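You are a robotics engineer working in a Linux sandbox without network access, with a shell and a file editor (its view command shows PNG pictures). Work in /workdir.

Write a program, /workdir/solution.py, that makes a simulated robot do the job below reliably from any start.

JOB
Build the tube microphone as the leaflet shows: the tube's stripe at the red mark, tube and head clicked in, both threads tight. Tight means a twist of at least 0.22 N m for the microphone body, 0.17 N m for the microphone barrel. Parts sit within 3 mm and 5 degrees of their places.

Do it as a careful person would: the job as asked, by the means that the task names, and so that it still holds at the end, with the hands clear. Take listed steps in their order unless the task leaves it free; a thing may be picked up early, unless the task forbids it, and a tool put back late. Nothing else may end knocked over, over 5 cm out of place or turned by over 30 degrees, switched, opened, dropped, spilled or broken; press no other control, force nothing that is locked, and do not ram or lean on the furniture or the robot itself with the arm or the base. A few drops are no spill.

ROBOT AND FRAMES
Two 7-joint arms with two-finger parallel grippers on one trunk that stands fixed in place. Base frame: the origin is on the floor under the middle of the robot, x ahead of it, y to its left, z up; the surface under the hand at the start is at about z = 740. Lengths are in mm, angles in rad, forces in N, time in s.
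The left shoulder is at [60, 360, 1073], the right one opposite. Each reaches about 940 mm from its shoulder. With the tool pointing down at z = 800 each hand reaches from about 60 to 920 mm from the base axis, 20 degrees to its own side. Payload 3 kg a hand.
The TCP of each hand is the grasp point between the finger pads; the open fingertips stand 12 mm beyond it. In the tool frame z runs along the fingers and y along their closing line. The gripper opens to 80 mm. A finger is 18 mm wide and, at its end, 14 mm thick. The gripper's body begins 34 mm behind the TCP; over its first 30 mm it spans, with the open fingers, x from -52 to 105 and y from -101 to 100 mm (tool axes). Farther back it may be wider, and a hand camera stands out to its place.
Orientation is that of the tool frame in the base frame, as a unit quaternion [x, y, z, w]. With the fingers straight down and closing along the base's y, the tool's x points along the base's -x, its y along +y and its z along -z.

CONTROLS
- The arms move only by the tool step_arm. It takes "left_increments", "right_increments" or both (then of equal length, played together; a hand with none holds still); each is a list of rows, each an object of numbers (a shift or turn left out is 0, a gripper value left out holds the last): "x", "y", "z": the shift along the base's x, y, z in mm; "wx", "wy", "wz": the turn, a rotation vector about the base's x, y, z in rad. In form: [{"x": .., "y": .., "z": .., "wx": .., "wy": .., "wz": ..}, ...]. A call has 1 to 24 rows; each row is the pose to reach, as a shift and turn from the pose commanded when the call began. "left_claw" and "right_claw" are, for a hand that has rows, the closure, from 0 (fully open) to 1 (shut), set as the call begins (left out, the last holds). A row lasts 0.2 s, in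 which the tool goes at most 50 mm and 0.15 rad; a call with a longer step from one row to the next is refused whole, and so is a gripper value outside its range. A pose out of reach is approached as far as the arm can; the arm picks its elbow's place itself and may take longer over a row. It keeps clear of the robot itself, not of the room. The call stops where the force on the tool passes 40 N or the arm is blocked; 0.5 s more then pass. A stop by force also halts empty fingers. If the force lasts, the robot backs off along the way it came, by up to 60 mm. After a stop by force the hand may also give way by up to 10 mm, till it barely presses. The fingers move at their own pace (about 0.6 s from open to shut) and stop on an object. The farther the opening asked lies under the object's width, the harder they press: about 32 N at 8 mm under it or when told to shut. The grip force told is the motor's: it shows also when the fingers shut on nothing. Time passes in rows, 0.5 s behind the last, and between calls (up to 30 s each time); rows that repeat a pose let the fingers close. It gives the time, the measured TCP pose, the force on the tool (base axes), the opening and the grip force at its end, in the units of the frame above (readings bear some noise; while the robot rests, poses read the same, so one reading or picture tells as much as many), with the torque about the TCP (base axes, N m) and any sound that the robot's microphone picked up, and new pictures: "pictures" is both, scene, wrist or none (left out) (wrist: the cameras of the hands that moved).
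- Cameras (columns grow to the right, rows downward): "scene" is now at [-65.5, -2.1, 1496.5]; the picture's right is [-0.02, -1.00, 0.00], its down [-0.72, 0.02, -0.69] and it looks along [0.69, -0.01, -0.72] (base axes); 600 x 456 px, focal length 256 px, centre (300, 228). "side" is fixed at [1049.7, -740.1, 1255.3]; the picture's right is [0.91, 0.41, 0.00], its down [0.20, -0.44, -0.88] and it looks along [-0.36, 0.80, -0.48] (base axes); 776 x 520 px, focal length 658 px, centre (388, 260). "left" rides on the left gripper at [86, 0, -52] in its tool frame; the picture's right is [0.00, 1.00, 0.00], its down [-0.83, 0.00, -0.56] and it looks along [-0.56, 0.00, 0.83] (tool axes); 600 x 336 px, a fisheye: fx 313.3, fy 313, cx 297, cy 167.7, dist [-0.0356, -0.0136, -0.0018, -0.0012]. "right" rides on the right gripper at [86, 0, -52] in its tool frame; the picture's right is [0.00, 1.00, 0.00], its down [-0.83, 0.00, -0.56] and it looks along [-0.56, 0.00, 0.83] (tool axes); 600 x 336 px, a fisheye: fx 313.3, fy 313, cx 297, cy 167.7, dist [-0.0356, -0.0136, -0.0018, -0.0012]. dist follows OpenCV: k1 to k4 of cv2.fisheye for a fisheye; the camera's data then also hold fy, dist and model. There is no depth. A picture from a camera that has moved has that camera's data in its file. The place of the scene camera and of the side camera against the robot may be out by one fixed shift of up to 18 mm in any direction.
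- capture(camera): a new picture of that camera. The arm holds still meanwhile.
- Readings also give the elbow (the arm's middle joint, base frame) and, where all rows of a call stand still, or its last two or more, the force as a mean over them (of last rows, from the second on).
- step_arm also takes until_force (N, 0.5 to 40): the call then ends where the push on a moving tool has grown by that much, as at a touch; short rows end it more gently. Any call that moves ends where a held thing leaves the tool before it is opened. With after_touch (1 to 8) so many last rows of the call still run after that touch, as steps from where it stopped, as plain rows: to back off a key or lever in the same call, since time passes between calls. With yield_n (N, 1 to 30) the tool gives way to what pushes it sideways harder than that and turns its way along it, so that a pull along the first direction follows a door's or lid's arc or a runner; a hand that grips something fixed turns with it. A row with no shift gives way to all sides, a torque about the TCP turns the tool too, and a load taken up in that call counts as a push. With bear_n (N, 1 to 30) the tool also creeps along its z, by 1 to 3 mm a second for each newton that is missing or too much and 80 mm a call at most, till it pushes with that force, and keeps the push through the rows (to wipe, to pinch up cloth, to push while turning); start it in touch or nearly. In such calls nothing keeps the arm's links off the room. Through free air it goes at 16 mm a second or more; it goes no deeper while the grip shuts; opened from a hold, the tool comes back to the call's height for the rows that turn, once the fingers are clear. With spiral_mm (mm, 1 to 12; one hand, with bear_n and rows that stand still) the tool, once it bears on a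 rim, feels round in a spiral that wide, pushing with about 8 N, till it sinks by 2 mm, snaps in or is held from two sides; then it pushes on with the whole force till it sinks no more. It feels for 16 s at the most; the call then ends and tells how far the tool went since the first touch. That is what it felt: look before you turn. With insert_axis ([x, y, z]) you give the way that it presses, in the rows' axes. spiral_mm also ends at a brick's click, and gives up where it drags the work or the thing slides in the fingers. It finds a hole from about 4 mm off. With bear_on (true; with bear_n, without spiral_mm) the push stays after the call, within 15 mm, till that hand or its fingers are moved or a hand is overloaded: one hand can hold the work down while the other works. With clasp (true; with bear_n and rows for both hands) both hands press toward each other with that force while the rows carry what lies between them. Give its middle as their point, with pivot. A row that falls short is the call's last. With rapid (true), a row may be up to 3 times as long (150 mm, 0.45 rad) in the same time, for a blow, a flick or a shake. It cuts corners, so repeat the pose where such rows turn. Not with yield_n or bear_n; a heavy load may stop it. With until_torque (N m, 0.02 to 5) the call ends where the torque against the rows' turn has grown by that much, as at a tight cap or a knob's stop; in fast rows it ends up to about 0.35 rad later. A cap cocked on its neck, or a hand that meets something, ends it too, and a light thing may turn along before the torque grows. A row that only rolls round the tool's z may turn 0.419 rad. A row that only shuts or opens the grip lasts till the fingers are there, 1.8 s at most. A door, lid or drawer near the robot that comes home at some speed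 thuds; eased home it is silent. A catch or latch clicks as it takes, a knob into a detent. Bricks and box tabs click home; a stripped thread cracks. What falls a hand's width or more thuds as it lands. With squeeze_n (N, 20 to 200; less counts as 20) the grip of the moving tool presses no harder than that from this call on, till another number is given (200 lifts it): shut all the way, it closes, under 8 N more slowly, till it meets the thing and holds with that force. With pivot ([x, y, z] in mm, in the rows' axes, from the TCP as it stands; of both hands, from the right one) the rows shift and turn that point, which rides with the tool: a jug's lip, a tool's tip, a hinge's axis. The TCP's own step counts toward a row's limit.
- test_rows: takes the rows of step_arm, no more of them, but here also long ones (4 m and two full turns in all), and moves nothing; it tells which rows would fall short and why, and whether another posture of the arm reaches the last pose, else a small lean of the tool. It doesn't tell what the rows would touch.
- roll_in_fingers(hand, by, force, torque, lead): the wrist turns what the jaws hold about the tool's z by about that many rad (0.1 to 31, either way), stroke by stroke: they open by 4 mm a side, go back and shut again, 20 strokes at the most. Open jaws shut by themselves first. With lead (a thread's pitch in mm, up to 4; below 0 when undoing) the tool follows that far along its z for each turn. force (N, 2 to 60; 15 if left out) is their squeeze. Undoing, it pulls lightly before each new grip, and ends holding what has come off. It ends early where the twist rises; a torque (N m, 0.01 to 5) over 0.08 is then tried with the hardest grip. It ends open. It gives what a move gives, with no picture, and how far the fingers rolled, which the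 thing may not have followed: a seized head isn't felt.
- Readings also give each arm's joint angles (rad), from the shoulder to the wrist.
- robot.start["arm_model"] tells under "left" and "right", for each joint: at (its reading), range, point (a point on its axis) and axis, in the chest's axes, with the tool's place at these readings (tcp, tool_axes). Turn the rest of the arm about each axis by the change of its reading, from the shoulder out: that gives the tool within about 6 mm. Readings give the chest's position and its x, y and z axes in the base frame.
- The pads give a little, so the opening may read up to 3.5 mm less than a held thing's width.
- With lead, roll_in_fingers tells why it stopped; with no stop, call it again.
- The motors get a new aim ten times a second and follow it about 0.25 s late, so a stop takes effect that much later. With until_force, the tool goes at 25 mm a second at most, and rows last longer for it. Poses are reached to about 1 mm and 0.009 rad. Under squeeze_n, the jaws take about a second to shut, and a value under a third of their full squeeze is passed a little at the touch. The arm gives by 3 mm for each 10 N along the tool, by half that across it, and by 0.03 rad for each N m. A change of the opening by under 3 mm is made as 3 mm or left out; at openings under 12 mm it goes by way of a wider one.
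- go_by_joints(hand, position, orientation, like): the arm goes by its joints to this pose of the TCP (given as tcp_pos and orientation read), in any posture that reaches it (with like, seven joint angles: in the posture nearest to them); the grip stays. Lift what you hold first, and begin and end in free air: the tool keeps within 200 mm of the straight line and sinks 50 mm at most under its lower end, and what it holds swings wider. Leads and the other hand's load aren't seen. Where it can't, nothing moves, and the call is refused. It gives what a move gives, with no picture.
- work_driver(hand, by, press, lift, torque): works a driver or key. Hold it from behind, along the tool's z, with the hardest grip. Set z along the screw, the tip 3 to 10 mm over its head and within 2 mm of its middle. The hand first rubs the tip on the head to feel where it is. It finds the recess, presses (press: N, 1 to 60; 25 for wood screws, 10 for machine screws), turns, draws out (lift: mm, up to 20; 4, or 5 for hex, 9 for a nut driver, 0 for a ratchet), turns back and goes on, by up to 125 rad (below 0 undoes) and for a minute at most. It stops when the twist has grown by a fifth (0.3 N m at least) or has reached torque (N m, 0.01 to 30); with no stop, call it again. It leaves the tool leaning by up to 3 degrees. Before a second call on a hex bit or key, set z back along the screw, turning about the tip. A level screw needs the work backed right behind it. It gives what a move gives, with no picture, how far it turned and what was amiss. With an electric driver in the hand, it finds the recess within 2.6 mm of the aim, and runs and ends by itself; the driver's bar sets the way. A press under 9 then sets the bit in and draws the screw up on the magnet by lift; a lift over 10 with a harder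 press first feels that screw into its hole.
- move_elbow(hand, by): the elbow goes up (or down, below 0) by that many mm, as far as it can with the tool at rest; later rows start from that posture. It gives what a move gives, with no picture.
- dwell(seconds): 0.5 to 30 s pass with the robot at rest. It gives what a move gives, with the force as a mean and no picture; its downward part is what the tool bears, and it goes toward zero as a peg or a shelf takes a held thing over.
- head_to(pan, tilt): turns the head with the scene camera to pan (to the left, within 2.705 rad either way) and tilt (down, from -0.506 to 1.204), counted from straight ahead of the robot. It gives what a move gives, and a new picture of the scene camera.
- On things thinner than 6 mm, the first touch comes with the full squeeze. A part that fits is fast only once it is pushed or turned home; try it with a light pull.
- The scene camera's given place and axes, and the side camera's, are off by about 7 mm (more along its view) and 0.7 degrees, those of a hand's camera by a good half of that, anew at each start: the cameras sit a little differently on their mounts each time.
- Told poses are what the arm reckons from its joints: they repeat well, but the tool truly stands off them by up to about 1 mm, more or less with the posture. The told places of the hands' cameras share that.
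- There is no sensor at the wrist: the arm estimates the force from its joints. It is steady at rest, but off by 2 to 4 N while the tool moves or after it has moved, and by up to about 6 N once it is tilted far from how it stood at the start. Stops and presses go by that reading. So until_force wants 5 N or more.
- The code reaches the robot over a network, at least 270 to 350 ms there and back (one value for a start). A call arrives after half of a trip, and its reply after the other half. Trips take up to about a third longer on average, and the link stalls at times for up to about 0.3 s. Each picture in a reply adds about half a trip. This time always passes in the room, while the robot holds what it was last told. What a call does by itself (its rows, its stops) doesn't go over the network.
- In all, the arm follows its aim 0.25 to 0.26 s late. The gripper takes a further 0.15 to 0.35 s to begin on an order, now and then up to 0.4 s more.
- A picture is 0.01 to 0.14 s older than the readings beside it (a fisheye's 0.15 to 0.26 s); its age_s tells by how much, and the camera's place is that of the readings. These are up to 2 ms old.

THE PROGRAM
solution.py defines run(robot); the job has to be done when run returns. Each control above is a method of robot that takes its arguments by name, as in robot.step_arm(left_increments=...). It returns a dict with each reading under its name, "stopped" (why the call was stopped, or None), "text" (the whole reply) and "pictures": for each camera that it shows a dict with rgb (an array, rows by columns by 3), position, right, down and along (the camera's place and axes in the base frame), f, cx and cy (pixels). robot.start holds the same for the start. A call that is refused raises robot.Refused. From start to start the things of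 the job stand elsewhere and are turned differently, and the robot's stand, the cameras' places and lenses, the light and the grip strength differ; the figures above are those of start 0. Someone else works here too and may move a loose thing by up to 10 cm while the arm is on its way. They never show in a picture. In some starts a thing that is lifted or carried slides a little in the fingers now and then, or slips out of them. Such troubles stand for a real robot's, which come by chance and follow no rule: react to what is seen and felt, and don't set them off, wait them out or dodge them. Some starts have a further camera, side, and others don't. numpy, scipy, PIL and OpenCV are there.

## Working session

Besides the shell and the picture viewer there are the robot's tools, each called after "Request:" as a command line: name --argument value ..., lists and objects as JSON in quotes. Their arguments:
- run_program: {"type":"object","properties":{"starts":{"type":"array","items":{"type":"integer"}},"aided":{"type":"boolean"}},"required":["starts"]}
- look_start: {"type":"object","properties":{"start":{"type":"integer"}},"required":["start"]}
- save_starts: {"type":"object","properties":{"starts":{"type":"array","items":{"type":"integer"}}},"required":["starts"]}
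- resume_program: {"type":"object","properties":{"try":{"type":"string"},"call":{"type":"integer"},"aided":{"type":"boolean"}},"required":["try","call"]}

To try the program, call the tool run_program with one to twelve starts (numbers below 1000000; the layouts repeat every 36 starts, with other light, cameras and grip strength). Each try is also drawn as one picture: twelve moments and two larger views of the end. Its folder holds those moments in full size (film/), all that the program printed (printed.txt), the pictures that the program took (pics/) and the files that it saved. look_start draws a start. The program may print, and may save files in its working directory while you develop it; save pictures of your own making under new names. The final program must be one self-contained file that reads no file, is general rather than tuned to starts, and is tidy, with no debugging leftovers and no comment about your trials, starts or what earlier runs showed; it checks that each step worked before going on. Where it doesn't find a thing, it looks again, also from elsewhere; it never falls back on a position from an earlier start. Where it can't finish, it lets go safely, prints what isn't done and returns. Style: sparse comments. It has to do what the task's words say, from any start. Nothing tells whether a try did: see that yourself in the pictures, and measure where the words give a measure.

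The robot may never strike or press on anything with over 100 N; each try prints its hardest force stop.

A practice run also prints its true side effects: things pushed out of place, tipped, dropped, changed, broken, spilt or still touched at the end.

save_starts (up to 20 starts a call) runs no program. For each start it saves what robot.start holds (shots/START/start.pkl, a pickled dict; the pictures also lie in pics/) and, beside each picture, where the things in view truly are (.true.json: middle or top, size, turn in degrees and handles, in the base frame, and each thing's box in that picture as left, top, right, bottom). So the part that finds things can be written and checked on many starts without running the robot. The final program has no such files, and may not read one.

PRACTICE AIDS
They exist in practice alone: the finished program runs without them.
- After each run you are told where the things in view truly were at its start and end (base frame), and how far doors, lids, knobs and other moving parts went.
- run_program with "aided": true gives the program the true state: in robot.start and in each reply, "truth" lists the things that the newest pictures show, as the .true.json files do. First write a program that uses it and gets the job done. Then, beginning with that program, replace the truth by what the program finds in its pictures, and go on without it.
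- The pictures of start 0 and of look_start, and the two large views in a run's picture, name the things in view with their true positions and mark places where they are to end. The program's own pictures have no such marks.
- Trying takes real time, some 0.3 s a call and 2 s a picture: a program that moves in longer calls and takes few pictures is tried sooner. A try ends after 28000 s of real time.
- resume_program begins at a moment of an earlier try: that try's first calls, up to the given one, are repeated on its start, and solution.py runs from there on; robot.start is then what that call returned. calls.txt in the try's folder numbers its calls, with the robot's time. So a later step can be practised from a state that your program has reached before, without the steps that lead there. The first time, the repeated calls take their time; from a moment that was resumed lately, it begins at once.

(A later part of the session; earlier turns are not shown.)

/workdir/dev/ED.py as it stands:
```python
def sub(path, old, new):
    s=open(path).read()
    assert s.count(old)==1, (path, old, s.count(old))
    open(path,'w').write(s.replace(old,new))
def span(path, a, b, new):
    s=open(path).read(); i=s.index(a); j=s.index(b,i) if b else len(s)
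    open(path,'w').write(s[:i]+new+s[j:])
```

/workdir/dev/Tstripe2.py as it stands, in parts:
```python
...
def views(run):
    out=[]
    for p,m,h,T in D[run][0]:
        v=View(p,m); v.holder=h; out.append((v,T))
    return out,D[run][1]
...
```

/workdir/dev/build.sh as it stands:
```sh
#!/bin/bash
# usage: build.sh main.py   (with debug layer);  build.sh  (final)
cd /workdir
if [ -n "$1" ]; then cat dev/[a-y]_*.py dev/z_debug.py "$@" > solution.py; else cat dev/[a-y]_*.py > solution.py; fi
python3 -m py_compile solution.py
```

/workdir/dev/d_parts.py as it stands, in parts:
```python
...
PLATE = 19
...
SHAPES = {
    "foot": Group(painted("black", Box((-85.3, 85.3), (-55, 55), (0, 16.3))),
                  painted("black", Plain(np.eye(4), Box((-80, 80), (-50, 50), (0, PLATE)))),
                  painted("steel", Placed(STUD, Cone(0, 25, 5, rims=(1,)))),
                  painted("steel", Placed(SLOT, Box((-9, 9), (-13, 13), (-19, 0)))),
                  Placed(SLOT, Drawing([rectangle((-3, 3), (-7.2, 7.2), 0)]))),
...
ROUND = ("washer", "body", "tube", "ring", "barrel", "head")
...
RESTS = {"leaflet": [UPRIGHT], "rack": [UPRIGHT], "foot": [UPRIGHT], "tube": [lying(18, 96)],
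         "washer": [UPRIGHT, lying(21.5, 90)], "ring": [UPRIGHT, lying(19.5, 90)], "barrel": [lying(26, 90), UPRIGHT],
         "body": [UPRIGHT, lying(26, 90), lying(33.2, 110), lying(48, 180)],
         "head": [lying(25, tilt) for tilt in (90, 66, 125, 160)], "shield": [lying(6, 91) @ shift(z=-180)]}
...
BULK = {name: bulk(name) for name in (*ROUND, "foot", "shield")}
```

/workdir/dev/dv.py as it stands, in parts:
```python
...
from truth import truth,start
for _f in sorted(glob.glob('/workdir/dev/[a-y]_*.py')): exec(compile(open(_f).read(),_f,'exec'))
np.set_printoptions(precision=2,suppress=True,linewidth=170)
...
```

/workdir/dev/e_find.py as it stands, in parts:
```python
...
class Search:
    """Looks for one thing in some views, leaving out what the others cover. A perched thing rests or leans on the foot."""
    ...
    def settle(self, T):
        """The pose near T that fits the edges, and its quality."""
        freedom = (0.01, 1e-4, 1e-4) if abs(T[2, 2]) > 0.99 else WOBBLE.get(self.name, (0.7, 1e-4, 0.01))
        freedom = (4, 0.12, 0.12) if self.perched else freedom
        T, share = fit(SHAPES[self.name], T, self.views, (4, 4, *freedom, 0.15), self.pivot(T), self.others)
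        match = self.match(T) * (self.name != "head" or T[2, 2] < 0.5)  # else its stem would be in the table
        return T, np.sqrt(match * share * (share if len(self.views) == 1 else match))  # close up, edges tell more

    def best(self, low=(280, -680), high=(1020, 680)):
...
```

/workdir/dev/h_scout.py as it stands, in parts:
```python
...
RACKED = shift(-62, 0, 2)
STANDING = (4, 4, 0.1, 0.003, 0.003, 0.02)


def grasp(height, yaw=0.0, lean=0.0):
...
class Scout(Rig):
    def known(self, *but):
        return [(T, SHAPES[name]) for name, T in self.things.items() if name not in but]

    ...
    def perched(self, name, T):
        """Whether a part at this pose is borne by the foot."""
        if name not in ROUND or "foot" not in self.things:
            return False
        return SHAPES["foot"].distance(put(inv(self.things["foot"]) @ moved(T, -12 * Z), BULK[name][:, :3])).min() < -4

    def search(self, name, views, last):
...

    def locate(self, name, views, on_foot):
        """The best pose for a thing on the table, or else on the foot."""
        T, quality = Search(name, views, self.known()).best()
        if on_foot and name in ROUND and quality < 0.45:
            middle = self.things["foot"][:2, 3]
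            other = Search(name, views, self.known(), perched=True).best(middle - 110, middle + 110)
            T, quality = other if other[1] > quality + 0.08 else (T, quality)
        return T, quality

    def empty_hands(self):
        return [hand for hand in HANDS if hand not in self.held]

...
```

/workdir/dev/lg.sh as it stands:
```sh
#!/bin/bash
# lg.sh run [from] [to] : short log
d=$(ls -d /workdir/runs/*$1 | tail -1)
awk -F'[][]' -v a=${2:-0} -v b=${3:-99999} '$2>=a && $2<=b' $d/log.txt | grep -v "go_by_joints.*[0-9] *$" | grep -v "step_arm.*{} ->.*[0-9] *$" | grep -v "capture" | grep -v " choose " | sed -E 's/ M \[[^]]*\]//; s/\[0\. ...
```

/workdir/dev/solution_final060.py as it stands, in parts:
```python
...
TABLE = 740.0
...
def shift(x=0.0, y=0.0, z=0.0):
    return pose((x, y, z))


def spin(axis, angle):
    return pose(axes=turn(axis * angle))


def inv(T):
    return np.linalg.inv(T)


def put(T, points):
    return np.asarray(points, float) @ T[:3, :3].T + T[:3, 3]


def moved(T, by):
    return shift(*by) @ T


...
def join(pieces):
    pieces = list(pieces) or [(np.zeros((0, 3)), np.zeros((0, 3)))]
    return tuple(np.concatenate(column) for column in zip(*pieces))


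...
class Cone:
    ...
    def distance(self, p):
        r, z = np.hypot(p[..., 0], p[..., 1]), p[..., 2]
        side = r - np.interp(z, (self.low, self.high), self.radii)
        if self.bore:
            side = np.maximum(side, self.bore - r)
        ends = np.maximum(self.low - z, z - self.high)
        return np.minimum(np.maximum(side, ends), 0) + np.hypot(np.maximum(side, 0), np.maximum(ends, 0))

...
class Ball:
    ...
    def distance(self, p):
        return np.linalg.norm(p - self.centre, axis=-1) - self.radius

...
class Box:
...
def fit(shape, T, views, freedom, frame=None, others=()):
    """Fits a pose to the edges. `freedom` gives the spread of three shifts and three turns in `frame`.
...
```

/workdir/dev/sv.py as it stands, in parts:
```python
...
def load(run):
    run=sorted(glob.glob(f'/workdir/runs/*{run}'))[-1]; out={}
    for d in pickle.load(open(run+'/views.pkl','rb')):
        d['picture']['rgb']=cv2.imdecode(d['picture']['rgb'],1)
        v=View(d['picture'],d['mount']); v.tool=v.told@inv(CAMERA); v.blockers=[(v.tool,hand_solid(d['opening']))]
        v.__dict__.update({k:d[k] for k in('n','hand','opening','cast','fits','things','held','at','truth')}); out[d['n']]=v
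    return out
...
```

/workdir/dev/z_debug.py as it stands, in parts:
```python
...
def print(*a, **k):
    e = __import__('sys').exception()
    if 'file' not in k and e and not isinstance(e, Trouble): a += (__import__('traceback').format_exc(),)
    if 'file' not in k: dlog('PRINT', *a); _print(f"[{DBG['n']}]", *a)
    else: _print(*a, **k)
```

```bash
cd /workdir/dev; cat > Tperch.py <<'E'
import glob
src=''.join(open(f).read() for f in sorted(glob.glob('[a-y]_*.py')))
exec(src)
foot=shift(600,0,TABLE)
R=np.random.default_rng(0)
def depth(name,T,low):
    return SHAPES["foot"].distance(put(inv(foot) @ moved(T, -low * Z), BULK[name][:, :3])).min()
for low in (12,15,17):
  print('low',low)
  for name in ROUND:
    out=[]
    for rest in RESTS[name]:
        on=[depth(name, foot@shift(15,25,PLATE+dz)@spin(Z,a)@rest,low) for dz in (0,4) for a in (0,1,2)]
        # beside the plate, touching
        side=[]
        for a in np.arange(8)*np.pi/4:
            T=foot@shift(0,140,0)@spin(Z,a)@rest
            while SHAPES[name].distance(put(inv(T)@foot, BULK['foot'][:,:3])).min()>-1 and T[1,3]>0: T=moved(T,-1*Y)
            side.append(depth(name,T,low))
        out.append(f"on {max(on[:3]):.1f}/{max(on[3:]):.1f} side {min(side):.1f}")
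    print('  ',name,out)
E
python3 Tperch.py
```

```text
low 12
   washer ['on -7.0/-3.0 side -3.0', 'on -8.5/-6.5 side -6.8']
   body ['on -7.0/-3.0 side -3.3', 'on -6.0/-2.0 side -5.0', 'on -6.3/-2.9 side -5.8', 'on -9.0/-5.0 side -8.0']
   tube ['on -6.6/-2.6 side -7.6']
   ring ['on -7.0/-3.0 side 7.0', 'on -6.5/-8.5 side -7.5']
   barrel ['on -6.0/-2.0 side -5.0', 'on -7.0/-3.0 side -1.2']
   head ['on -7.0/-3.0 side -6.0', 'on -8.6/-7.4 side -4.2', 'on -7.0/-8.0 side -5.2', 'on -8.5/-6.5 side -5.7']
low 15
   washer ['on -9.0/-6.0 side 0.0', 'on -5.5/-9.5 side -6.5']
   body ['on -9.0/-6.0 side -6.3', 'on -9.0/-5.0 side -5.3', 'on -9.1/-5.9 side -4.2', 'on -7.0/-8.0 side -8.0']
   tube ['on -8.5/-5.6 side -4.7']
   ring ['on -9.0/-6.0 side 10.0', 'on -5.5/-7.5 side -4.5']
   barrel ['on -9.0/-5.0 side -8.0', 'on -9.0/-6.0 side -1.2']
   head ['on -9.0/-6.0 side -9.0', 'on -9.3/-9.4 side -3.6', 'on -9.3/-8.0 side -4.7', 'on -8.1/-9.5 side -6.0']
low 17
   washer ['on -7.0/-8.0 side 2.0', 'on -5.5/-7.5 side -4.5']
   body ['on -7.0/-8.0 side -8.0', 'on -8.0/-7.0 side -7.3', 'on -7.9/-7.1 side -6.1', 'on -5.0/-9.0 side -6.0']
   tube ['on -9.5/-7.5 side -4.7']
   ring ['on -7.0/-8.0 side 12.0', 'on -7.5/-5.5 side -2.5']
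   barrel ['on -8.0/-7.0 side -9.0', 'on -7.0/-8.0 side -1.2']
   head ['on -7.0/-8.0 side -8.0', 'on -8.7/-8.3 side -3.6', 'on -8.8/-7.3 side -4.9', 'on -9.5/-8.9 side -6.0']
```

```bash
cd /workdir/dev; python3 - <<'E'
from ED import *
sub('h_scout.py','''        """Whether a part at this pose is borne by the foot."""
        if name not in ROUND or "foot" not in self.things:
            return False
        return SHAPES["foot"].distance(put(inv(self.things["foot"]) @ moved(T, -12 * Z), BULK[name][:, :3])).min() < -4
''','''        """Whether a part at this pose rests or leans on the foot."""
        if name not in ROUND or "foot" not in self.things:
            return False
        return ON_PLATE.distance(put(inv(self.things["foot"]) @ T, BULK[name][:, :3])).min() < 0
''')
sub('h_scout.py','''STANDING = (4, 4, 0.1, 0.003, 0.003, 0.02)
''','''STANDING = (4, 4, 0.1, 0.003, 0.003, 0.02)
ON_PLATE = Box((-78, 78), (-48, 48), (0, PLATE + 15))
''')
E
cat > Tperch.py <<'E'
import glob
src=''.join(open(f).read() for f in sorted(glob.glob('[a-y]_*.py')))
exec(src)
foot=shift(600,0,TABLE)
def depth(name,T):
    return ON_PLATE.distance(put(inv(foot) @ T, BULK[name][:, :3])).min()
for name in ROUND:
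    out=[]
    for rest in RESTS[name]:
        on=[depth(name, foot@shift(15,25,PLATE+dz)@spin(Z,a)@rest) for dz in (0,4) for a in (0,1,2)]
        side=[]
        for a in np.arange(8)*np.pi/4:
            T=foot@shift(0,180,0)@spin(Z,a)@rest
            while SHAPES['foot'].distance(put(inv(foot)@T, BULK[name][:,:3])).min()>-1 and T[1,3]>0: T=moved(T,-1*Y)
            side.append(depth(name,T))
        out.append(f"on {max(on[:3]):.1f}/{max(on[3:]):.1f} side {min(side):.1f}")
    print('  ',name,out)
E
python3 Tperch.py; cd ..; dev/build.sh dev/main_x.py
```

```text
   washer ['on -10.0/-6.0 side 5.8', 'on -13.5/-9.5 side 5.3']
   body ['on -10.0/-6.0 side 5.7', 'on -9.0/-5.0 side -7.0', 'on -9.1/-5.1 side -1.7', 'on -12.0/-8.0 side -8.3']
   tube ['on -8.5/-5.5 side -12.9']
   ring ['on -10.0/-6.0 side 5.9', 'on -15.5/-11.5 side -4.0']
   barrel ['on -9.0/-5.0 side 0.4', 'on -10.0/-6.0 side 5.8']
   head ['on -10.0/-6.0 side -4.0', 'on -14.4/-10.4 side -1.8', 'on -15.0/-11.0 side -2.2', 'on -13.5/-9.5 side -0.9']
```

Request:
run_program --starts '[364,344,345,346]' --aided true

```text
start 364: the program ran to its end; ended at 299 s after 146 calls; force stops 0; side effects: none; picture: runs/062_start364/film.png
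truly, at the start (base frame, mm): microphone foot middle [816.0, 110.0, 762.0], turned -10.0 degrees; shock washer middle [566.0, -84.0, 747.0], turned -119.0 degrees; tube damper ring middle [519.0, 222.0, 746.0], turned -53.0 degrees; pop shield middle [590.0, 432.0, 852.0], turned 90.0 degrees; microphone body middle [783.0, -122.0, 764.0], turned 177.0 degrees; microphone tube middle [765.0, 266.0, 756.0], turned 137.0 degrees; microphone barrel middle [625.0, 90.0, 766.0], turned -77.0 degrees; capsule head middle [508.0, 360.0, 765.0], turned 168.0 degrees; leaflet middle [365.0, 48.0, 873.0], turned 90.0 degrees
truly, at the end (base frame, mm): microphone foot middle [762.0, 151.0, 762.0], turned 16.0 degrees; shock washer middle [590.0, -90.0, 747.0], turned 165.0 degrees; tube damper ring middle [519.0, 222.0, 746.0], turned -53.0 degrees; pop shield middle [590.0, 432.0, 852.0], turned 90.0 degrees; microphone body middle [783.0, -121.0, 764.0], turned 177.0 degrees; microphone tube middle [765.0, 266.0, 756.0], turned 137.0 degrees; microphone barrel middle [625.0, 90.0, 766.0], turned -77.0 degrees; capsule head middle [810.0, 49.0, 760.0], turned -167.0 degrees; drum head middle [440.0, -555.0, 809.0], turned -90.0 degrees
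[81] Trouble with the body: the right arm can't get there.
[81] Trouble with the body: 'body'. Traceback (most recent call last):
  File "solution.py", line 2029, in persist
    action()
    ~~~~~~^^
  File "solution.py", line 2207, in <lambda>
    if not job.persist(name, lambda: drop(name), 2): continue
                                     ~~~~^^^^^^
  File "solution.py", line 2177, in drop
    choice = job.best_grasp(name, HANDS) or job.spare_grasp(name)
             ~~~~~~~~~~~~~~^^^^^^^^^^^^^
  File "solution.py", line 1329, in best_grasp
    if self.things[name][2, 2] < 0.9:
       ~~~~~~~~~~~^^^^^^
KeyError: 'body'

[82] Trouble with the barrel: the body has slipped out of the fingers.
[82] Trouble with the barrel: 'body'. Traceback (most recent call last):
  File "solution.py", line 2028, in persist
    self.regroup(name, isinstance(trouble, FootMoved) or attempt == 3)
    ~~~~~~~~~~~~^^^^^^^^^^^^^^^^^^^^^^^^^^^^^^^^^^^^^^^^^^^^^^^^^^^^^^
  File "solution.py", line 1999, in regroup
    by_seat = name in SEATS and min(np.hypot(*(T - self.seat(name))[:2, 3]) for T in last) < 40
                                ~~~^^^^^^^^^^^^^^^^^^^^^^^^^^^^^^^^^^^^^^^^^^^^^^^^^^^^^^^
  File "solution.py", line 1999, in <genexpr>
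    by_seat = name in SEATS and min(np.hypot(*(T - self.seat(name))[:2, 3]) for T in last) < 40
                                                   ~~~~~~~~~^^^^^^
  File "solution.py", line 1601, in seat
    return self.things[base] @ offset
           ~~~~~~~~~~~^^^^^^
KeyError: 'body'

[96] Trouble with the washer: the right arm can't get there.
[96] Trouble with the washer: 'washer'. Traceback (most recent call last):
  File "solution.py", line 2029, in persist
    action()
    ~~~~~~^^
  File "solution.py", line 2207, in <lambda>
    if not job.persist(name, lambda: drop(name), 2): continue
                                     ~~~~^^^^^^
  File "solution.py", line 2177, in drop
    choice = job.best_grasp(name, HANDS) or job.spare_grasp(name)
             ~~~~~~~~~~~~~~^^^^^^^^^^^^^
  File "solution.py", line 1329, in best_grasp
    if self.things[name][2, 2] < 0.9:
       ~~~~~~~~~~~^^^^^^
KeyError: 'washer'

[136] FOUND head (np.False_, '[ 792.98 -136.92  764.35] hd -48 tilt 104', array([ 789.53, -133.05,  765.6 ])) TRUE head [810.0, 49.0, 760.0] yaw -167.0 tilt 66 z [714.0, 807.0]
[144] FETCHED head True
[146] calls 146 real 376

start 344: the program ran to its end; ended at 730 s after 347 calls; force stops 0; side effects: none; picture: runs/062_start344/film.png
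truly, at the start (base frame, mm): microphone foot middle [814.0, 91.0, 762.0], turned 131.0 degrees; shock washer middle [555.0, -47.0, 747.0], turned 90.0 degrees; tube damper ring middle [516.0, 332.0, 746.0], turned -114.0 degrees; pop shield middle [590.0, 432.0, 852.0], turned 90.0 degrees; microphone body middle [574.0, 214.0, 764.0], turned 140.0 degrees; microphone tube middle [752.0, 273.0, 756.0], turned -147.0 degrees; microphone barrel middle [631.0, 63.0, 766.0], turned 30.0 degrees; capsule head middle [790.0, 411.0, 765.0], turned -29.0 degrees; leaflet middle [361.0, 80.0, 873.0], turned 90.0 degrees
truly, at the end (base frame, mm): microphone foot middle [738.0, 139.0, 762.0], turned 140.0 degrees; shock washer middle [692.0, 129.0, 766.0], turned 150.0 degrees; tube damper ring middle [590.0, -210.0, 746.0], turned -149.0 degrees; pop shield middle [590.0, 432.0, 852.0], turned 90.0 degrees; microphone body middle [711.0, -90.0, 764.0], turned 135.0 degrees; microphone tube middle [752.0, 273.0, 756.0], turned -147.0 degrees; microphone barrel middle [631.0, 63.0, 766.0], turned 30.0 degrees; capsule head middle [790.0, 411.0, 765.0], turned -29.0 degrees; drum head middle [440.0, -555.0, 809.0], turned -90.0 degrees
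[72] Trouble with the tube: no pick.
[112] Trouble with the tube: the tube isn't where it was.
[154] FOUND body (np.True_, '[793.58 135.16 759.75] hd -9 tilt 1', array([793.37, 135.  , 781.81])) TRUE body [793.0, 134.0, 783.0] yaw 170.0 tilt 0 z [759.0, 807.0]
[175] FETCHED body True
[218] FOUND ring (np.True_, '[764.01 118.43 760.51] hd -0 tilt 2', array([763.86, 118.33, 765.51])) TRUE ring [764.0, 118.0, 765.0] yaw -104.0 tilt 0 z [759.0, 771.0]
[239] FETCHED ring True
[279] FOUND washer (np.False_, '[755.29 649.38 761.67] hd 60 tilt 90', array([760.32, 658.02, 761.67])) TRUE washer [692.0, 129.0, 766.0] yaw 150.0 tilt 0 z [759.0, 773.0]
[279] Trouble with the washer: no hand can take the washer.
[311] Trouble with the washer: no hand can take the washer.
[345] Trouble with the washer: no hand can take the washer.
[345] FETCHED washer False
[347] calls 347 real 681

start 345: the program ran to its end; ended at 728 s after 356 calls; force stops 1, the hardest at 40 N; side effects: none; picture: runs/062_start345/film.png
truly, at the start (base frame, mm): microphone foot middle [763.0, -55.0, 762.0], turned -52.0 degrees; shock washer middle [675.0, -273.0, 747.0], turned -131.0 degrees; tube damper ring middle [711.0, 108.0, 746.0], turned -103.0 degrees; pop shield middle [590.0, 332.0, 852.0], turned 90.0 degrees; microphone body middle [569.0, -41.0, 764.0], turned 26.0 degrees; microphone tube middle [542.0, 187.0, 756.0], turned 150.0 degrees; microphone barrel middle [553.0, -216.0, 766.0], turned -137.0 degrees; capsule head middle [763.0, 226.0, 765.0], turned -177.0 degrees; leaflet middle [396.0, 93.0, 873.0], turned 86.0 degrees; drum head middle [440.0, -655.0, 809.0], turned -90.0 degrees
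truly, at the end (base frame, mm): microphone foot middle [682.0, -59.0, 762.0], turned -112.0 degrees; shock washer middle [680.0, -329.0, 747.0], turned 20.0 degrees; tube damper ring middle [711.0, 108.0, 746.0], turned -103.0 degrees; pop shield middle [590.0, 332.0, 852.0], turned 90.0 degrees; microphone body middle [559.0, 2.0, 764.0], turned 104.0 degrees; microphone tube middle [572.0, 79.0, 756.0], turned -89.0 degrees; microphone barrel middle [553.0, -216.0, 766.0], turned -137.0 degrees; capsule head middle [799.0, -198.0, 764.0], turned 0.0 degrees; drum head middle [440.0, -655.0, 809.0], turned -90.0 degrees
[106] FOUND head (np.False_, '[611.55 -12.84 764.74] hd -32 tilt 66', array([607.43, -10.25, 762.56])) TRUE head [604.0, -6.0, 760.0] yaw 118.0 tilt 66 z [719.0, 802.0]
[117] Trouble with the head: the fingers didn't get hold of the head.
[166] FETCHED head True
[209] FOUND body (np.False_, '[529.73 -52.27 763.63] hd -2 tilt 86', array([551.73, -53.05, 765.07])) TRUE body [553.0, -53.0, 766.0] yaw 88.0 tilt 90 z [735.0, 797.0]
[229] FETCHED body True
[273] FOUND washer (np.False_, '[ 558.06 -115.56  740.  ] hd 0 tilt 0', array([ 558.06, -115.56,  750.  ])) TRUE washer [559.0, -115.0, 747.0] yaw 35.0 tilt 0 z [740.0, 754.0]
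[291] FETCHED washer True
[336] FOUND tube (np.True_, '[711.87 -96.64 776.18] hd 168 tilt 96', array([686.58, -91.06, 773.56])) TRUE tube [691.0, -91.0, 775.0] yaw -133.0 tilt 96 z [751.0, 798.0]
[354] FETCHED tube True
[356] calls 356 real 686

start 346: the program ran to its end; ended at 846 s after 344 calls; force stops 0; side effects: none; picture: runs/062_start346/film.png
truly, at the start (base frame, mm): microphone foot middle [513.0, 6.0, 762.0], turned -130.0 degrees; shock washer middle [678.0, 230.0, 747.0], turned 3.0 degrees; tube damper ring middle [480.0, -236.0, 746.0], turned 83.0 degrees; pop shield middle [710.0, -282.0, 852.0], turned -90.0 degrees; microphone body middle [596.0, 215.0, 764.0], turned 162.0 degrees; microphone tube middle [773.0, -226.0, 756.0], turned -16.0 degrees; microphone barrel middle [693.0, 67.0, 766.0], turned 67.0 degrees; capsule head middle [703.0, -335.0, 765.0], turned -89.0 degrees
truly, at the end (base frame, mm): microphone foot middle [512.0, 6.0, 762.0], turned -130.0 degrees; shock washer middle [519.0, -6.0, 766.0], turned 17.0 degrees; tube damper ring middle [561.0, -210.0, 746.0], turned 75.0 degrees; pop shield middle [710.0, -282.0, 852.0], turned -90.0 degrees; microphone body middle [596.0, 215.0, 764.0], turned 162.0 degrees; microphone tube middle [773.0, -226.0, 756.0], turned -16.0 degrees; microphone barrel middle [677.0, -40.0, 766.0], turned 134.0 degrees; capsule head middle [703.0, -335.0, 765.0], turned -89.0 degrees
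[96] FOUND ring (np.True_, '[503.21 -56.77 759.57] hd -0 tilt 1', array([503.31, -56.72, 764.57])) TRUE ring [503.0, -58.0, 765.0] yaw 83.0 tilt 0 z [759.0, 771.0]
[115] FETCHED ring True
[159] FOUND washer (np.True_, '[491.24 -13.08 771.99] hd 146 tilt 84', array([482.99,  -7.53, 773.08])) TRUE washer [527.0, 2.0, 775.0] yaw 2.0 tilt 28 z [758.0, 793.0]
[167] Trouble with the washer: no hand can take the washer.
[200] Trouble with the washer: no hand can take the washer.
[238] Trouble with the washer: no hand can take the washer.
[238] FETCHED washer False
[238] Trouble with the tube: no pick.
[275] Trouble with the tube: no pick.
[317] FOUND barrel (np.False_, '[716.31 -15.81 765.97] hd -136 tilt 90', array([676.46, -53.8 , 766.03])) TRUE barrel [678.0, -52.0, 766.0] yaw 134.0 tilt 90 z [733.0, 799.0]
[342] FETCHED barrel True
[344] calls 344 real 867
```

```bash
cd /workdir/dev; W=220 ./lg.sh 062_start344 240 290 | grep -v " fit " | head -80
```

```text
[240] t494 step_arm left {'left_claw': 0.26} -> [ 589.8 -211.8 814.7] F [0.5 0. 0.1] w 59.2 0.1 
[242] spot washer True [554.57 -47.19 740. ] hd 0 tilt 0
[245] best washer q 0.43 [554.21 -47.08 740. ] hd 0 tilt 0
[245] spot washer True [554.11 -47.04 740. ] hd 0 tilt 0
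[249] t507 step_arm left [ -0. 0. -25. 0. 0. 0.] {'until_force': 12} -> [554.9 -46.5 754.8] F [1. 0.2 2.7] w 59.2 0.0 
[250] t509 step_arm left {'left_claw': 0.61} -> [554.9 -46.5 754.8] F [0.7 0.1 2.7] w 40.5 31.2 
[255] t517 step_arm left {'left_claw': 0.0} -> [692.4 128.8 811.4] F [ 0.6 -0.1 2.6] w 80.0 0.0 
[256] t520 dwell right {'seconds': 2} -> [ 399.9 -519.7 1130.3] F [-1.9 0.1 0.7] w 80.0 0.1 
[258] DROPPED TRUE washer [692.0, 129.0, 766.0] yaw 150.0 tilt 0 z [759.0, 773.0] TRUE foot [738.0, 139.0, 762.0] yaw 140.0 tilt 0 z [740.0, 785.0]
[258] DONE washer True TRUE washer [692.0, 129.0, 766.0] yaw 150.0 tilt 0 z [759.0, 773.0]
[279] best washer q 0.34 [755.29 649.38 761.67] hd 60 tilt 90
[279] best washer q 0.41 [743.17 131.91 772.43] hd 33 tilt 98
[279] CHECKPOINT found_washer
[279] PRINT FOUND washer (np.False_, '[755.29 649.38 761.67] hd 60 tilt 90', array([760.32, 658.02, 761.67])) TRUE washer [692.0, 129.0, 766.0] yaw 150.0 tilt 0 z [759.0, 773.0]
[279] CHECKPOINT washer
[279] PRINT Trouble with the washer: no hand can take the washer.
```

```bash
cd /workdir/dev; cat sv.py | head -40; python3 - <<'E'
import pickle
V=pickle.load(open('/workdir/runs/062_start344/views.pkl','rb'))
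print([(v['n'],v['hand']) for v in V if 255<v['n']<282])
E
cat c_fit.py
```

```text
"""sv.py run_dir n1 n2 ... : show logged views with fits. n:x0,y0,x1,y1 crops"""
exec(open('/workdir/dev/dv.py').read())
def load(run):
    run=sorted(glob.glob(f'/workdir/runs/*{run}'))[-1]; out={}
    for d in pickle.load(open(run+'/views.pkl','rb')):
        d['picture']['rgb']=cv2.imdecode(d['picture']['rgb'],1)
        v=View(d['picture'],d['mount']); v.tool=v.told@inv(CAMERA); v.blockers=[(v.tool,hand_solid(d['opening']))]
        v.__dict__.update({k:d[k] for k in('n','hand','opening','cast','fits','things','held','at','truth')}); out[d['n']]=v
    return out
def show(v,box=None,s=1,fits=True,gamma=0.7):
    im=(255*(v.picture['rgb'][...,::-1]/255)**gamma).astype('uint8')
    x0,y0,x1,y1=box or (0,0,*v.size)
    im=cv2.resize(im[y0:y1,x0:x1],None,fx=s,fy=s,interpolation=cv2.INTER_CUBIC)
    last={}
    for f in v.fits if fits else ():
        k=f[0],f[4]
        if f[4]!='settle' or k not in last or f[2]>last[k][2]: last[k]=f
    for i,f in enumerate(last.values()):
        for u in f[3]: cv2.circle(im,tuple(int(k) for k in ((u-(x0,y0)+.5)*s-.5)*16),10,[(0,255,255),(255,0,255),(255,255,0)][i%3],-1,cv2.LINE_AA,4)
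    return im
if __name__=='__main__':
    os.system('rm -f /tmp/a.png')
    ims=[];lab=[];box=None;s=1;cols=2;fits=True
    for a in sys.argv[1:]:
        if a.startswith('r'): V=load('start'+a[1:] if '_' not in a else a[1:])
        elif a.startswith('b'): box=tuple(map(int,a[1:].split(','))) if a[1:] else None
        elif a.startswith('s'): s=float(a[1:])
        elif a.startswith('c'): cols=int(a[1:])
        elif a=='n': fits=not fits
        else: ims.append(show(V[int(a)],box,s,fits)); lab.append(a)
    mont(ims,cols,labels=lab)
[(258, 'left'), (260, 'left'), (262, 'left'), (265, 'left'), (267, 'left'), (272, 'right'), (274, 'right'), (277, 'right'), (279, 'right')]

# ---------------------------------------------------------------- pictures

class View:
    """A picture with its camera. `mount` corrects the camera's told pose."""

    def __init__(self, picture, mount=np.eye(4)):
        self.picture, self.mount = picture, mount
        u, _, vt = np.linalg.svd(np.c_[picture["right"], picture["down"], picture["along"]])
        self.told = pose(picture["position"], u @ vt)
        self.size = picture["rgb"].shape[1::-1]
        self.logs = cv2.GaussianBlur(np.log(picture["rgb"].astype(np.float32) + 12), (0, 0), 0.7)
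        self.blockers = []

    @property
    def T(self):
        return self.told @ self.mount

    @property
    def eye(self):
        return self.T[:3, 3]

    @cached_property
    def edges(self):
        """Strength of the edges across eight directions."""
        du, dv = (cv2.Sobel(cv2.GaussianBlur(self.logs, (0, 0), 0.7), -1, *order) / 8 for order in ((1, 0), (0, 1)))
        across = [contrast(du * np.float32(np.cos(a)) + dv * np.float32(np.sin(a))) for a in np.arange(8) * np.pi / 8]
        return np.array([cv2.GaussianBlur(np.sqrt(np.clip(c, 0.01, 0.12)), (0, 0), 0.9) for c in across])

    def pixels(self, c):
        p = self.picture
        r = np.hypot(c[..., 0], c[..., 1]) + 1e-9
        a = np.minimum(np.arctan2(r, c[..., 2]), 1.4)
        k = p.get("dist", ())
        scale = (np.tan(a) if p.get("model") != "fisheye" else
                 a * (1 + a ** 2 * np.polyval(k[::-1], a ** 2))) / r
        return np.stack([p["f"] * scale * c[..., 0] + p["cx"],
                         p.get("fy", p["f"]) * scale * c[..., 1] + p["cy"]], -1)

    def project(self, points):
        return self.pixels(put(inv(self.T), points))

    def within(self, uv, margin=3):
        centre = np.array(self.size) / 2
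        return (abs(uv - centre) < centre - margin).all(-1) & (np.linalg.norm(uv - centre, axis=-1) < 310 - margin)


def sample(image, uv):
    shape = uv.shape[:-1]
    flat = uv.reshape(-1, 2).astype(np.float32)
    grid = np.resize(flat, (len(flat) // 1024 + 1, 1024, 2))
    values = cv2.remap(image, grid, None, cv2.INTER_LINEAR)
    return values.reshape(grid.size // 2, -1)[:len(flat)].reshape(shape + image.shape[2:])


def contrast(change):
    """Strength of a step in log colour, with hue weighted over brightness."""
    grey = change.mean(-1, keepdims=True)
    return np.sqrt(grey[..., 0] ** 2 + 3 * ((change - grey) ** 2).sum(-1))


def visible_outline(view, shape, T, others=()):
    """Points of the shape's outline in its own frame, and their normals in the picture."""
    step = max(1.2, 3.5 * gap(view.T, T) / view.picture["f"])
    points, tangents = shape.outline(put(inv(T), view.eye), step)
    world = put(T, points)
    uv = view.project(world)
    along = view.project(put(T, points + 0.1 * tangents)) - uv
    keep = view.within(uv, 6)
    keep[keep] = seen(world[keep], view.eye, [(T, shape), *others, *view.blockers])
    return points[keep], unit(along[keep] + 1e-12) @ [[0, 1], [-1, 0]]


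def nearest_edges(view, uv, normals, reach):
    """Pixels of the best edge along each normal, with weights."""
    offsets = np.arange(-reach - 1, reach + 1.01, 0.5)
    across = uv[:, None] + normals[:, None] * offsets[:, None]
    sideways = (normals @ [[0, -1], [1, 0]])[:, None]
    profile = sum(sample(view.logs, across + k * sideways) for k in (-1.5, 0, 1.5)) / 3
    strength = contrast(profile[:, 2:] - profile[:, :-2])
    left, mid, right = strength[:, :-2], strength[:, 1:-1], strength[:, 2:]
    offsets = offsets[2:-2]
    merit = np.sqrt(mid) * (mid >= left) * (mid > right) * np.exp(-(offsets / reach) ** 2)
    pick = np.arange(len(uv)), merit.argmax(1)
    bend = np.minimum(left[pick] + right[pick] - 2 * mid[pick], -1e-6)
    offset = offsets[pick[1]] + np.clip((left[pick] - right[pick]) / bend / 4, -0.25, 0.25)
    weight = np.clip((mid[pick] - 0.02) / 0.06, 0, 1) * (merit[pick] > 0)
    return uv + normals * offset[:, None], weight


def nudge(d):
    return pose(d[:3], turn(d[3:]))


def edge_terms(view, shape, T, frame, reach, others):
    """Edge misfits, their weights, and their slopes by a nudge of the thing (in `frame`) and of the camera."""
    points, normals = visible_outline(view, shape, T, others)
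    if len(points) == 0:
        return np.zeros(0), np.zeros(0), np.zeros((0, 6)), np.zeros((0, 6))
    world = put(T, points)
    c = put(inv(view.T), world)
    uv = view.pixels(c)
    found, weight = nearest_edges(view, uv, normals, reach)
    misfit = ((found - uv) * normals).sum(1)
    slope = np.stack([((view.pixels(c + 0.01 * e) - uv) * normals).sum(1) / 0.01 for e in (X, Y, Z)], 1)
    local = slope @ view.T[:3, :3].T @ frame[:3, :3]
    weight = weight / (1 + (misfit / (0.3 * reach)) ** 2) ** 2
    return misfit, weight, np.c_[local, np.cross(put(inv(frame), world), local)], -np.c_[slope, np.cross(c, slope)]


def lock_on(shape, T, views, spread, frame, others):
    """Of many nudges, drawn ever nearer to the best so far, the one that lays the outline most on edges."""
    outlines = []
    for view in views:
        points, normals = visible_outline(view, shape, T, others)
        uv = view.project(put(T, points))
        slopes = np.stack([view.project(put(frame @ nudge(0.01 * step) @ inv(frame) @ T, points)) - uv
                           for step in np.diag(spread)]) / 0.01
        outlines.append((view, uv, slopes, np.round(bearing(normals.T) * 8 / np.pi).astype(int) % 8))
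    count = max(sum(len(uv) for _, uv, *_ in outlines), 1)
    random, best = np.random.default_rng(0), np.zeros((1, 6))
    for scale, keep in ((0.9, 30), (0.3, 12), (0.15, 5), (0.07, 2), (0.03, 1)):
        nudges = np.vstack([best, random.choice(best, 700) + random.normal(0, scale, (700, 6))])
        scores = -0.001 * (nudges ** 2).sum(1)
        for view, uv, slopes, directions in outlines:
            u, v = np.clip(uv + np.tensordot(nudges, slopes, 1) + 0.5, 0, np.subtract(view.size, 1)).astype(int).T
            scores += view.edges[directions[:, None], v, u].sum(0) / count
        best = nudges[np.argsort(-scores)[:keep]]
    return best[0]


def fit(shape, T, views, freedom, frame=None, others=()):
    """Fits a pose to the edges. `freedom` gives the spread of three shifts and three turns in `frame`.

    Returns the pose and the share of the outline that lies on edges.
    """
    spread, frame = np.array(freedom, float), shift(*T[:3, 3]) if frame is None else frame
    local, total = inv(frame) @ T, lock_on(shape, T, views, spread, frame, others)
    frame = frame @ nudge(total * spread)
    for reach in (4, 3, 2, 2):
        misfit, weight, slopes, _ = join(edge_terms(v, shape, frame @ local, frame, reach, others) for v in views)
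        if len(misfit) < 12:
            return T, 0.0
        J = slopes * spread
        trust = weight / (0.7 * reach) ** 2
        d = np.linalg.solve(J.T * trust @ J + np.eye(6), J.T @ (trust * misfit) - total)
        total, frame = total + d, frame @ nudge(d * spread)
    return frame @ local, np.mean((abs(misfit) < 1) * (weight > 0.1))


def calibrate(sightings, reaches=(8, 8, 6, 4, 3, 2, 2, 2)):
    """Fits one camera's mount together with things given as [shape, pose, freedom, views]."""
    views = [v for *_, group in sightings for v in group]
    spread = np.concatenate([[4, 4, 4, 0.008, 0.008, 0.008]] + [s[2] for s in sightings])
    total = np.zeros(len(spread))
    for reach in reaches:
        H, g = np.eye(len(spread)), -total
        for k, (shape, T, _, group) in enumerate(sightings):
            misfit, weight, own, camera = join(edge_terms(v, shape, T, shift(*T[:3, 3]), reach, ()) for v in group)
            J = np.zeros((len(misfit), len(spread)))
            J[:, :6], J[:, 6 * k + 6:6 * k + 12] = camera, own
            J *= spread
            trust = weight / (0.7 * reach) ** 2
            H, g = H + J.T * trust @ J, g + J.T @ (trust * misfit)
        d = np.linalg.solve(H, g)
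        total = total + d
        steps = (d * spread).reshape(-1, 6)
        mount = views[0].mount @ nudge(steps[0])
        for view in views:
            view.mount = mount
        for sighting, step in zip(sightings, steps[1:]):
            frame = shift(*sighting[1][:3, 3])
            sighting[1] = frame @ nudge(step) @ inv(frame) @ sighting[1]
    return mount
```

```bash
cd /workdir/dev; python3 sv.py r062_start344 c3 s1 258 260 262 265 267 272 274 277 279
```

```text
(no output)
```

View /tmp/a.png

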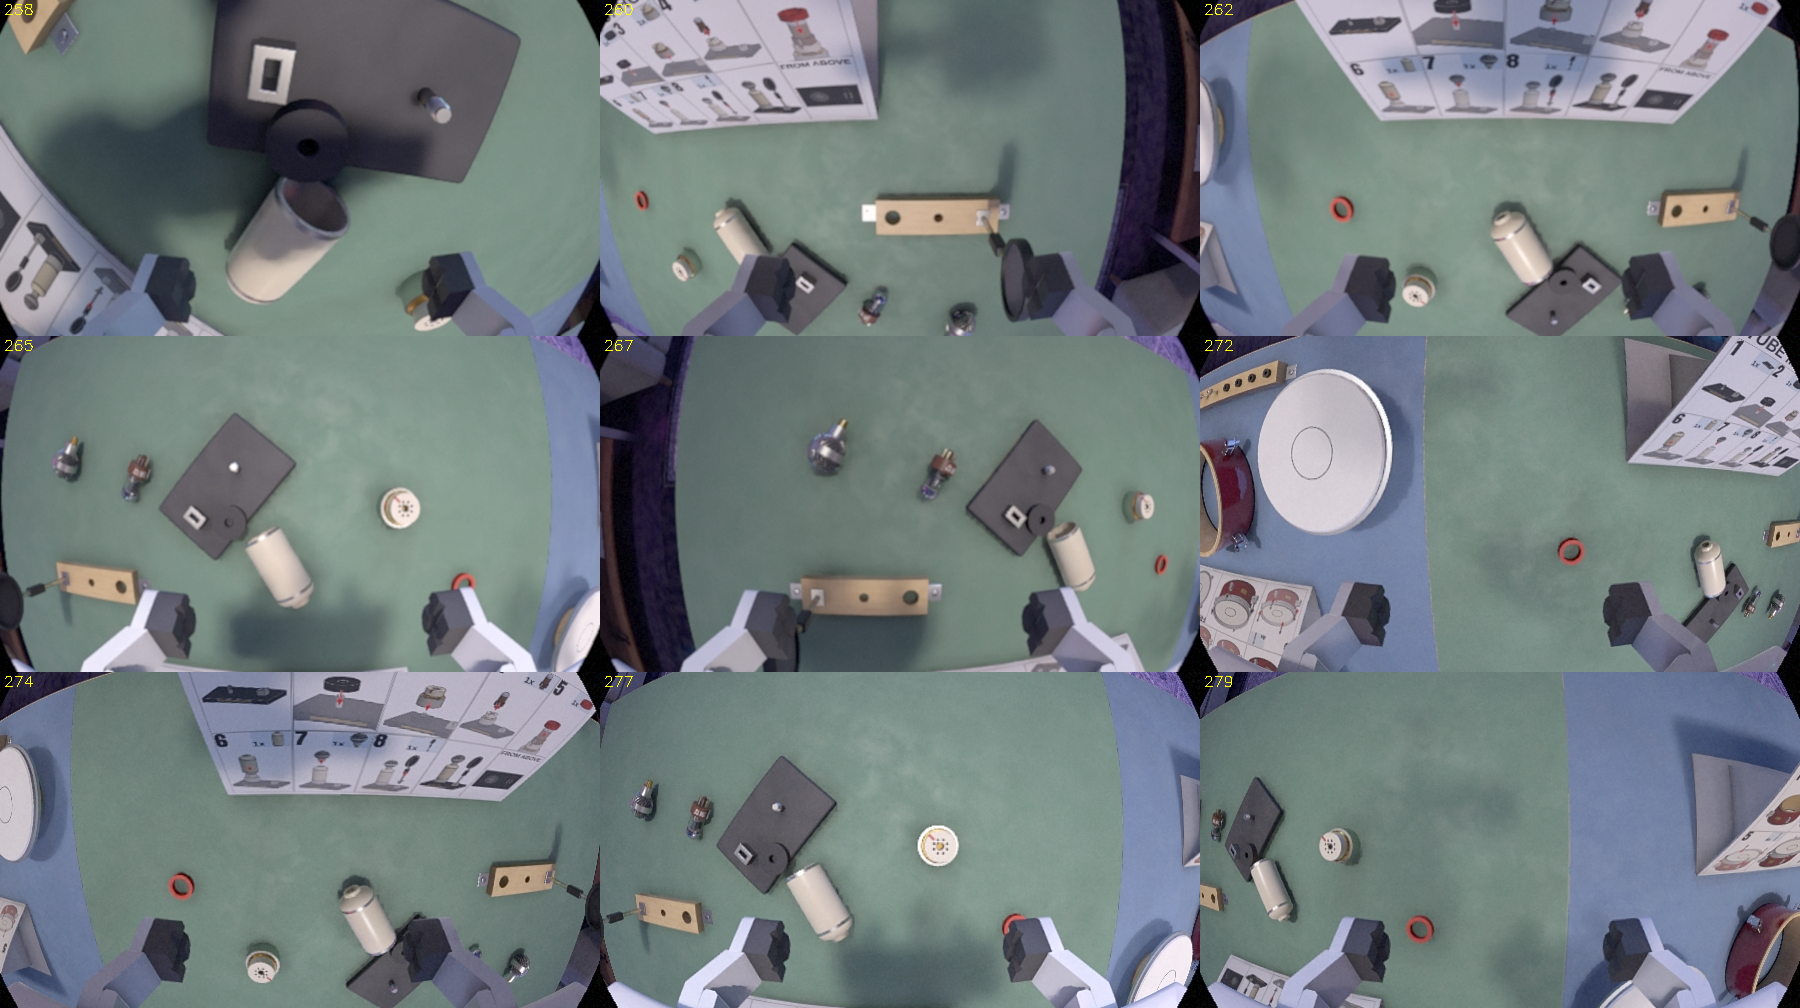

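```bash
cd /workdir/dev; cat > Tperch2.py <<'E'
import sys,time
exec(open('/workdir/dev/sv.py').read().split("if __name__")[0])
for run,ns,true in (('062_start344',(260,262,265,267,272,274,277,279),(692,129)),('062_start346',None,(527,2)),('062_start344','ring',None),('062_start346','ring',None)):
    V=load(run)
    if ns is None: ns=[n for n in V if 138<n<=159]
    if ns=='ring': ns=[n for n in V if (197<n<=218 if '344' in run else 75<n<=96)]
    views=[V[n] for n in ns]; print(run,ns)
    things=views[-1].things; foot=things['foot']
    others=[(T,SHAPES[n]) for n,T in things.items() if n!='washer']
    t=time.time(); res=[]
    for x in range(-72,73,24):
        for y in range(-48,49,24):
            T,sh=fit(SHAPES['washer'],foot@shift(x,y,PLATE),views,(10,10,0.1,1e-4,1e-4,1e-4),others=others)
            res.append((sh,T[:3,3]))
    res.sort(key=lambda r:-r[0]); print(time.time()-t, true); [print('  ',round(s,2),p.round(0)) for s,p in res[:6]]
E
python3 Tperch2.py
```

```text
062_start344 (260, 262, 265, 267, 272, 274, 277, 279)
8.60948657989502 (692, 129)
   0.59 [692. 129. 759.]
   0.59 [692. 129. 759.]
   0.58 [692. 129. 759.]
   0.57 [692. 129. 759.]
   0.56 [692. 129. 759.]
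   0.29 [687. 103. 759.]
062_start346 [140, 142, 145, 147, 152, 154, 157, 159]
9.063205242156982 (527, 2)
   0.4 [528.   1. 759.]
   0.39 [526.   2. 759.]
   0.38 [527.   2. 759.]
   0.34 [527.   2. 759.]
   0.34 [527.   3. 759.]
   0.33 [527.   2. 759.]
062_start344 [199, 201, 204, 206, 211, 213, 216, 218]
8.900185346603394 None
   0.47 [763. 117. 759.]
   0.44 [764. 118. 759.]
   0.44 [764. 118. 759.]
   0.44 [763. 119. 759.]
   0.43 [764. 118. 759.]
   0.43 [764. 119. 759.]
062_start346 [78, 80, 83, 85, 89, 91, 94, 96]
8.91110634803772 None
   0.43 [503. -56. 759.]
   0.43 [503. -57. 759.]
   0.42 [502. -56. 759.]
   0.41 [503. -57. 759.]
   0.4 [503. -57. 759.]
   0.39 [503. -58. 759.]
```

```bash
cd /workdir/dev; python3 - <<'E'
from ED import *
span('h_scout.py','    def locate(self','    def empty_hands','''    def on_plate(self, name, views):
        search, foot = Search(name, views, self.known(), perched=True), self.things["foot"]
        if name != "washer":
            return search.best(foot[:2, 3] - 110, foot[:2, 3] + 110)
        places = [foot @ shift(x, y, PLATE) for x in range(-72, 73, 24) for y in range(-48, 49, 24)]  # black on black
        fits = [fit(SHAPES[name], T, views, (10, 10, 0.1, 1e-4, 1e-4, 1e-4), others=search.others) for T in places]
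        return search.settle(max(fits, key=second)[0])

    def locate(self, name, views, on_foot):
        """The best pose for a thing on the table, or else on the foot."""
        T, quality = Search(name, views, self.known()).best()
        other = self.on_plate(name, views) if on_foot and name in ROUND and quality < 0.45 else (T, 0)
        return other if other[1] > quality + 0.08 else (T, quality)

''')
E
sed -n 45,75p h_scout.py
cat > Tperch2.py <<'E'
import sys,time
exec(open('/workdir/dev/sv.py').read().split("if __name__")[0])
class J(Scout):
    def __init__(s): pass
for run,ns,true in (('062_start344',(258,279),(692,129)),('062_start346',(138,159),(527,2)),('062_start345',(252,273),None),('062_start345',(85,106),None),('062_start346',(296,317),None)):
    V=load(run)
    ns=[n for n in V if ns[0]<n<=ns[1]]
    views=[V[n] for n in ns]; print(run,ns)
    j=J(); j.things={n:T for n,T in views[-1].things.items() if n!='washer'}
    t=time.time()
    T,q=j.on_plate('washer',views); print(round(time.time()-t),true,T[:3,3].round(0),np.degrees(np.arccos(T[2,2])).round(),round(q,2))
E
python3 Tperch2.py
```

```text
        """Distance of the points from the nearest thing."""
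        return np.min([shape.distance(put(inv(T), points)) for T, shape in self.known(*but)], axis=0)

    def note(self, name, T, quality, doubt):
        if quality > doubt:
            self.things[name] = T
        return quality > doubt

    def perched(self, name, T):
        """Whether a part at this pose rests or leans on the foot."""
        if name not in ROUND or "foot" not in self.things:
            return False
        return ON_PLATE.distance(put(inv(self.things["foot"]) @ T, BULK[name][:, :3])).min() < 0

    def search(self, name, views, last):
        return Search(name, views, self.known(name), self.perched(name, last))

    def on_plate(self, name, views):
        search, foot = Search(name, views, self.known(), perched=True), self.things["foot"]
        if name != "washer":
            return search.best(foot[:2, 3] - 110, foot[:2, 3] + 110)
        places = [foot @ shift(x, y, PLATE) for x in range(-72, 73, 24) for y in range(-48, 49, 24)]  # black on black
        fits = [fit(SHAPES[name], T, views, (10, 10, 0.1, 1e-4, 1e-4, 1e-4), others=search.others) for T in places]
        return search.settle(max(fits, key=second)[0])

    def locate(self, name, views, on_foot):
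        """The best pose for a thing on the table, or else on the foot."""
        T, quality = Search(name, views, self.known()).best()
        other = self.on_plate(name, views) if on_foot and name in ROUND and quality < 0.45 else (T, 0)
        return other if other[1] > quality + 0.08 else (T, quality)

062_start344 [260, 262, 265, 267, 272, 274, 277, 279]
10 (692, 129) [692. 129. 758.] 2.0 0.61
062_start346 [140, 142, 145, 147, 152, 154, 157, 159]
9 (527, 2) [527.   4. 764.] 7.0 0.5
062_start345 [255, 257, 260, 262, 266, 268, 271, 273]
9 None [ 592. -102.  758.] 1.0 0.22
062_start345 [86, 88, 90, 93, 95, 99, 101, 104, 106]
11 None [613. -11. 762.] 6.0 0.35
062_start346 [297, 299, 301, 304, 306, 310, 312, 315, 317]
11 None [518.  -6. 758.] 2.0 0.62
```

```bash
cd /workdir/dev; for r in 344 345 346 364; do grep -h -B3 "PRINT FOUND" ../runs/062_start$r/log.txt | grep -E "best|FOUND" | cut -c1-150; done
```

```text
[154]    best body q 0.37 [793.03 134.96 788.  ] hd 93 tilt 180
[154]    best body q 0.51 [793.58 135.16 759.75] hd -9 tilt 1
[154] PRINT FOUND body (np.True_, '[793.58 135.16 759.75] hd -9 tilt 1', array([793.37, 135.  , 781.81])) TRUE body [793.0, 134.0, 783.0] yaw 170.0 ti
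[218]    best ring q 0.20 [592.63 677.57 759.63] hd -99 tilt 90
[218]    best ring q 0.60 [764.01 118.43 760.51] hd -0 tilt 2
[218] PRINT FOUND ring (np.True_, '[764.01 118.43 760.51] hd -0 tilt 2', array([763.86, 118.33, 765.51])) TRUE ring [764.0, 118.0, 765.0] yaw -104.0 t
[279]    best washer q 0.34 [755.29 649.38 761.67] hd 60 tilt 90
[279]    best washer q 0.41 [743.17 131.91 772.43] hd 33 tilt 98
[279] PRINT FOUND washer (np.False_, '[755.29 649.38 761.67] hd 60 tilt 90', array([760.32, 658.02, 761.67])) TRUE washer [692.0, 129.0, 766.0] yaw 15
[106]    best head q 0.45 [611.55 -12.84 764.74] hd -32 tilt 66
[106] PRINT FOUND head (np.False_, '[611.55 -12.84 764.74] hd -32 tilt 66', array([607.43, -10.25, 762.56])) TRUE head [604.0, -6.0, 760.0] yaw 118.0 
[209]    best body q 0.43 [529.73 -52.27 763.63] hd -2 tilt 86
[209]    best body q 0.37 [553.85 -50.92 779.86] hd -81 tilt 174
[209] PRINT FOUND body (np.False_, '[529.73 -52.27 763.63] hd -2 tilt 86', array([551.73, -53.05, 765.07])) TRUE body [553.0, -53.0, 766.0] yaw 88.0 t
[273]    best washer q 0.61 [ 558.06 -115.56  740.  ] hd 0 tilt 0
[273] PRINT FOUND washer (np.False_, '[ 558.06 -115.56  740.  ] hd 0 tilt 0', array([ 558.06, -115.56,  750.  ])) TRUE washer [559.0, -115.0, 747.0] y
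[336]    best tube q 0.36 [702.1  -97.   758.02] hd 6 tilt 96
[336]    best tube q 0.52 [711.87 -96.64 776.18] hd 168 tilt 96
[336] PRINT FOUND tube (np.True_, '[711.87 -96.64 776.18] hd 168 tilt 96', array([686.58, -91.06, 773.56])) TRUE tube [691.0, -91.0, 775.0] yaw -133.0
[96]    best ring q 0.31 [506.61 -57.4  759.62] hd -7 tilt 90
[96]    best ring q 0.54 [503.21 -56.77 759.57] hd -0 tilt 1
[96] PRINT FOUND ring (np.True_, '[503.21 -56.77 759.57] hd -0 tilt 1', array([503.31, -56.72, 764.57])) TRUE ring [503.0, -58.0, 765.0] yaw 83.0 tilt
[159]    best washer q 0.25 [ 287.64 -497.76  761.49] hd -8 tilt 90
[159]    best washer q 0.51 [491.24 -13.08 771.99] hd 146 tilt 84
[159] PRINT FOUND washer (np.True_, '[491.24 -13.08 771.99] hd 146 tilt 84', array([482.99,  -7.53, 773.08])) TRUE washer [527.0, 2.0, 775.0] yaw 2.0 
[317]    best barrel q 0.60 [716.31 -15.81 765.97] hd -136 tilt 90
[317] PRINT FOUND barrel (np.False_, '[716.31 -15.81 765.97] hd -136 tilt 90', array([676.46, -53.8 , 766.03])) TRUE barrel [678.0, -52.0, 766.0] yaw 
[136]    best head q 0.38 [ 792.98 -136.92  764.35] hd -48 tilt 104
[136]    best head q 0.20 [763.2  134.15 772.5 ] hd -7 tilt 125
[136] PRINT FOUND head (np.False_, '[ 792.98 -136.92  764.35] hd -48 tilt 104', array([ 789.53, -133.05,  765.6 ])) TRUE head [810.0, 49.0, 760.0] yaw
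```

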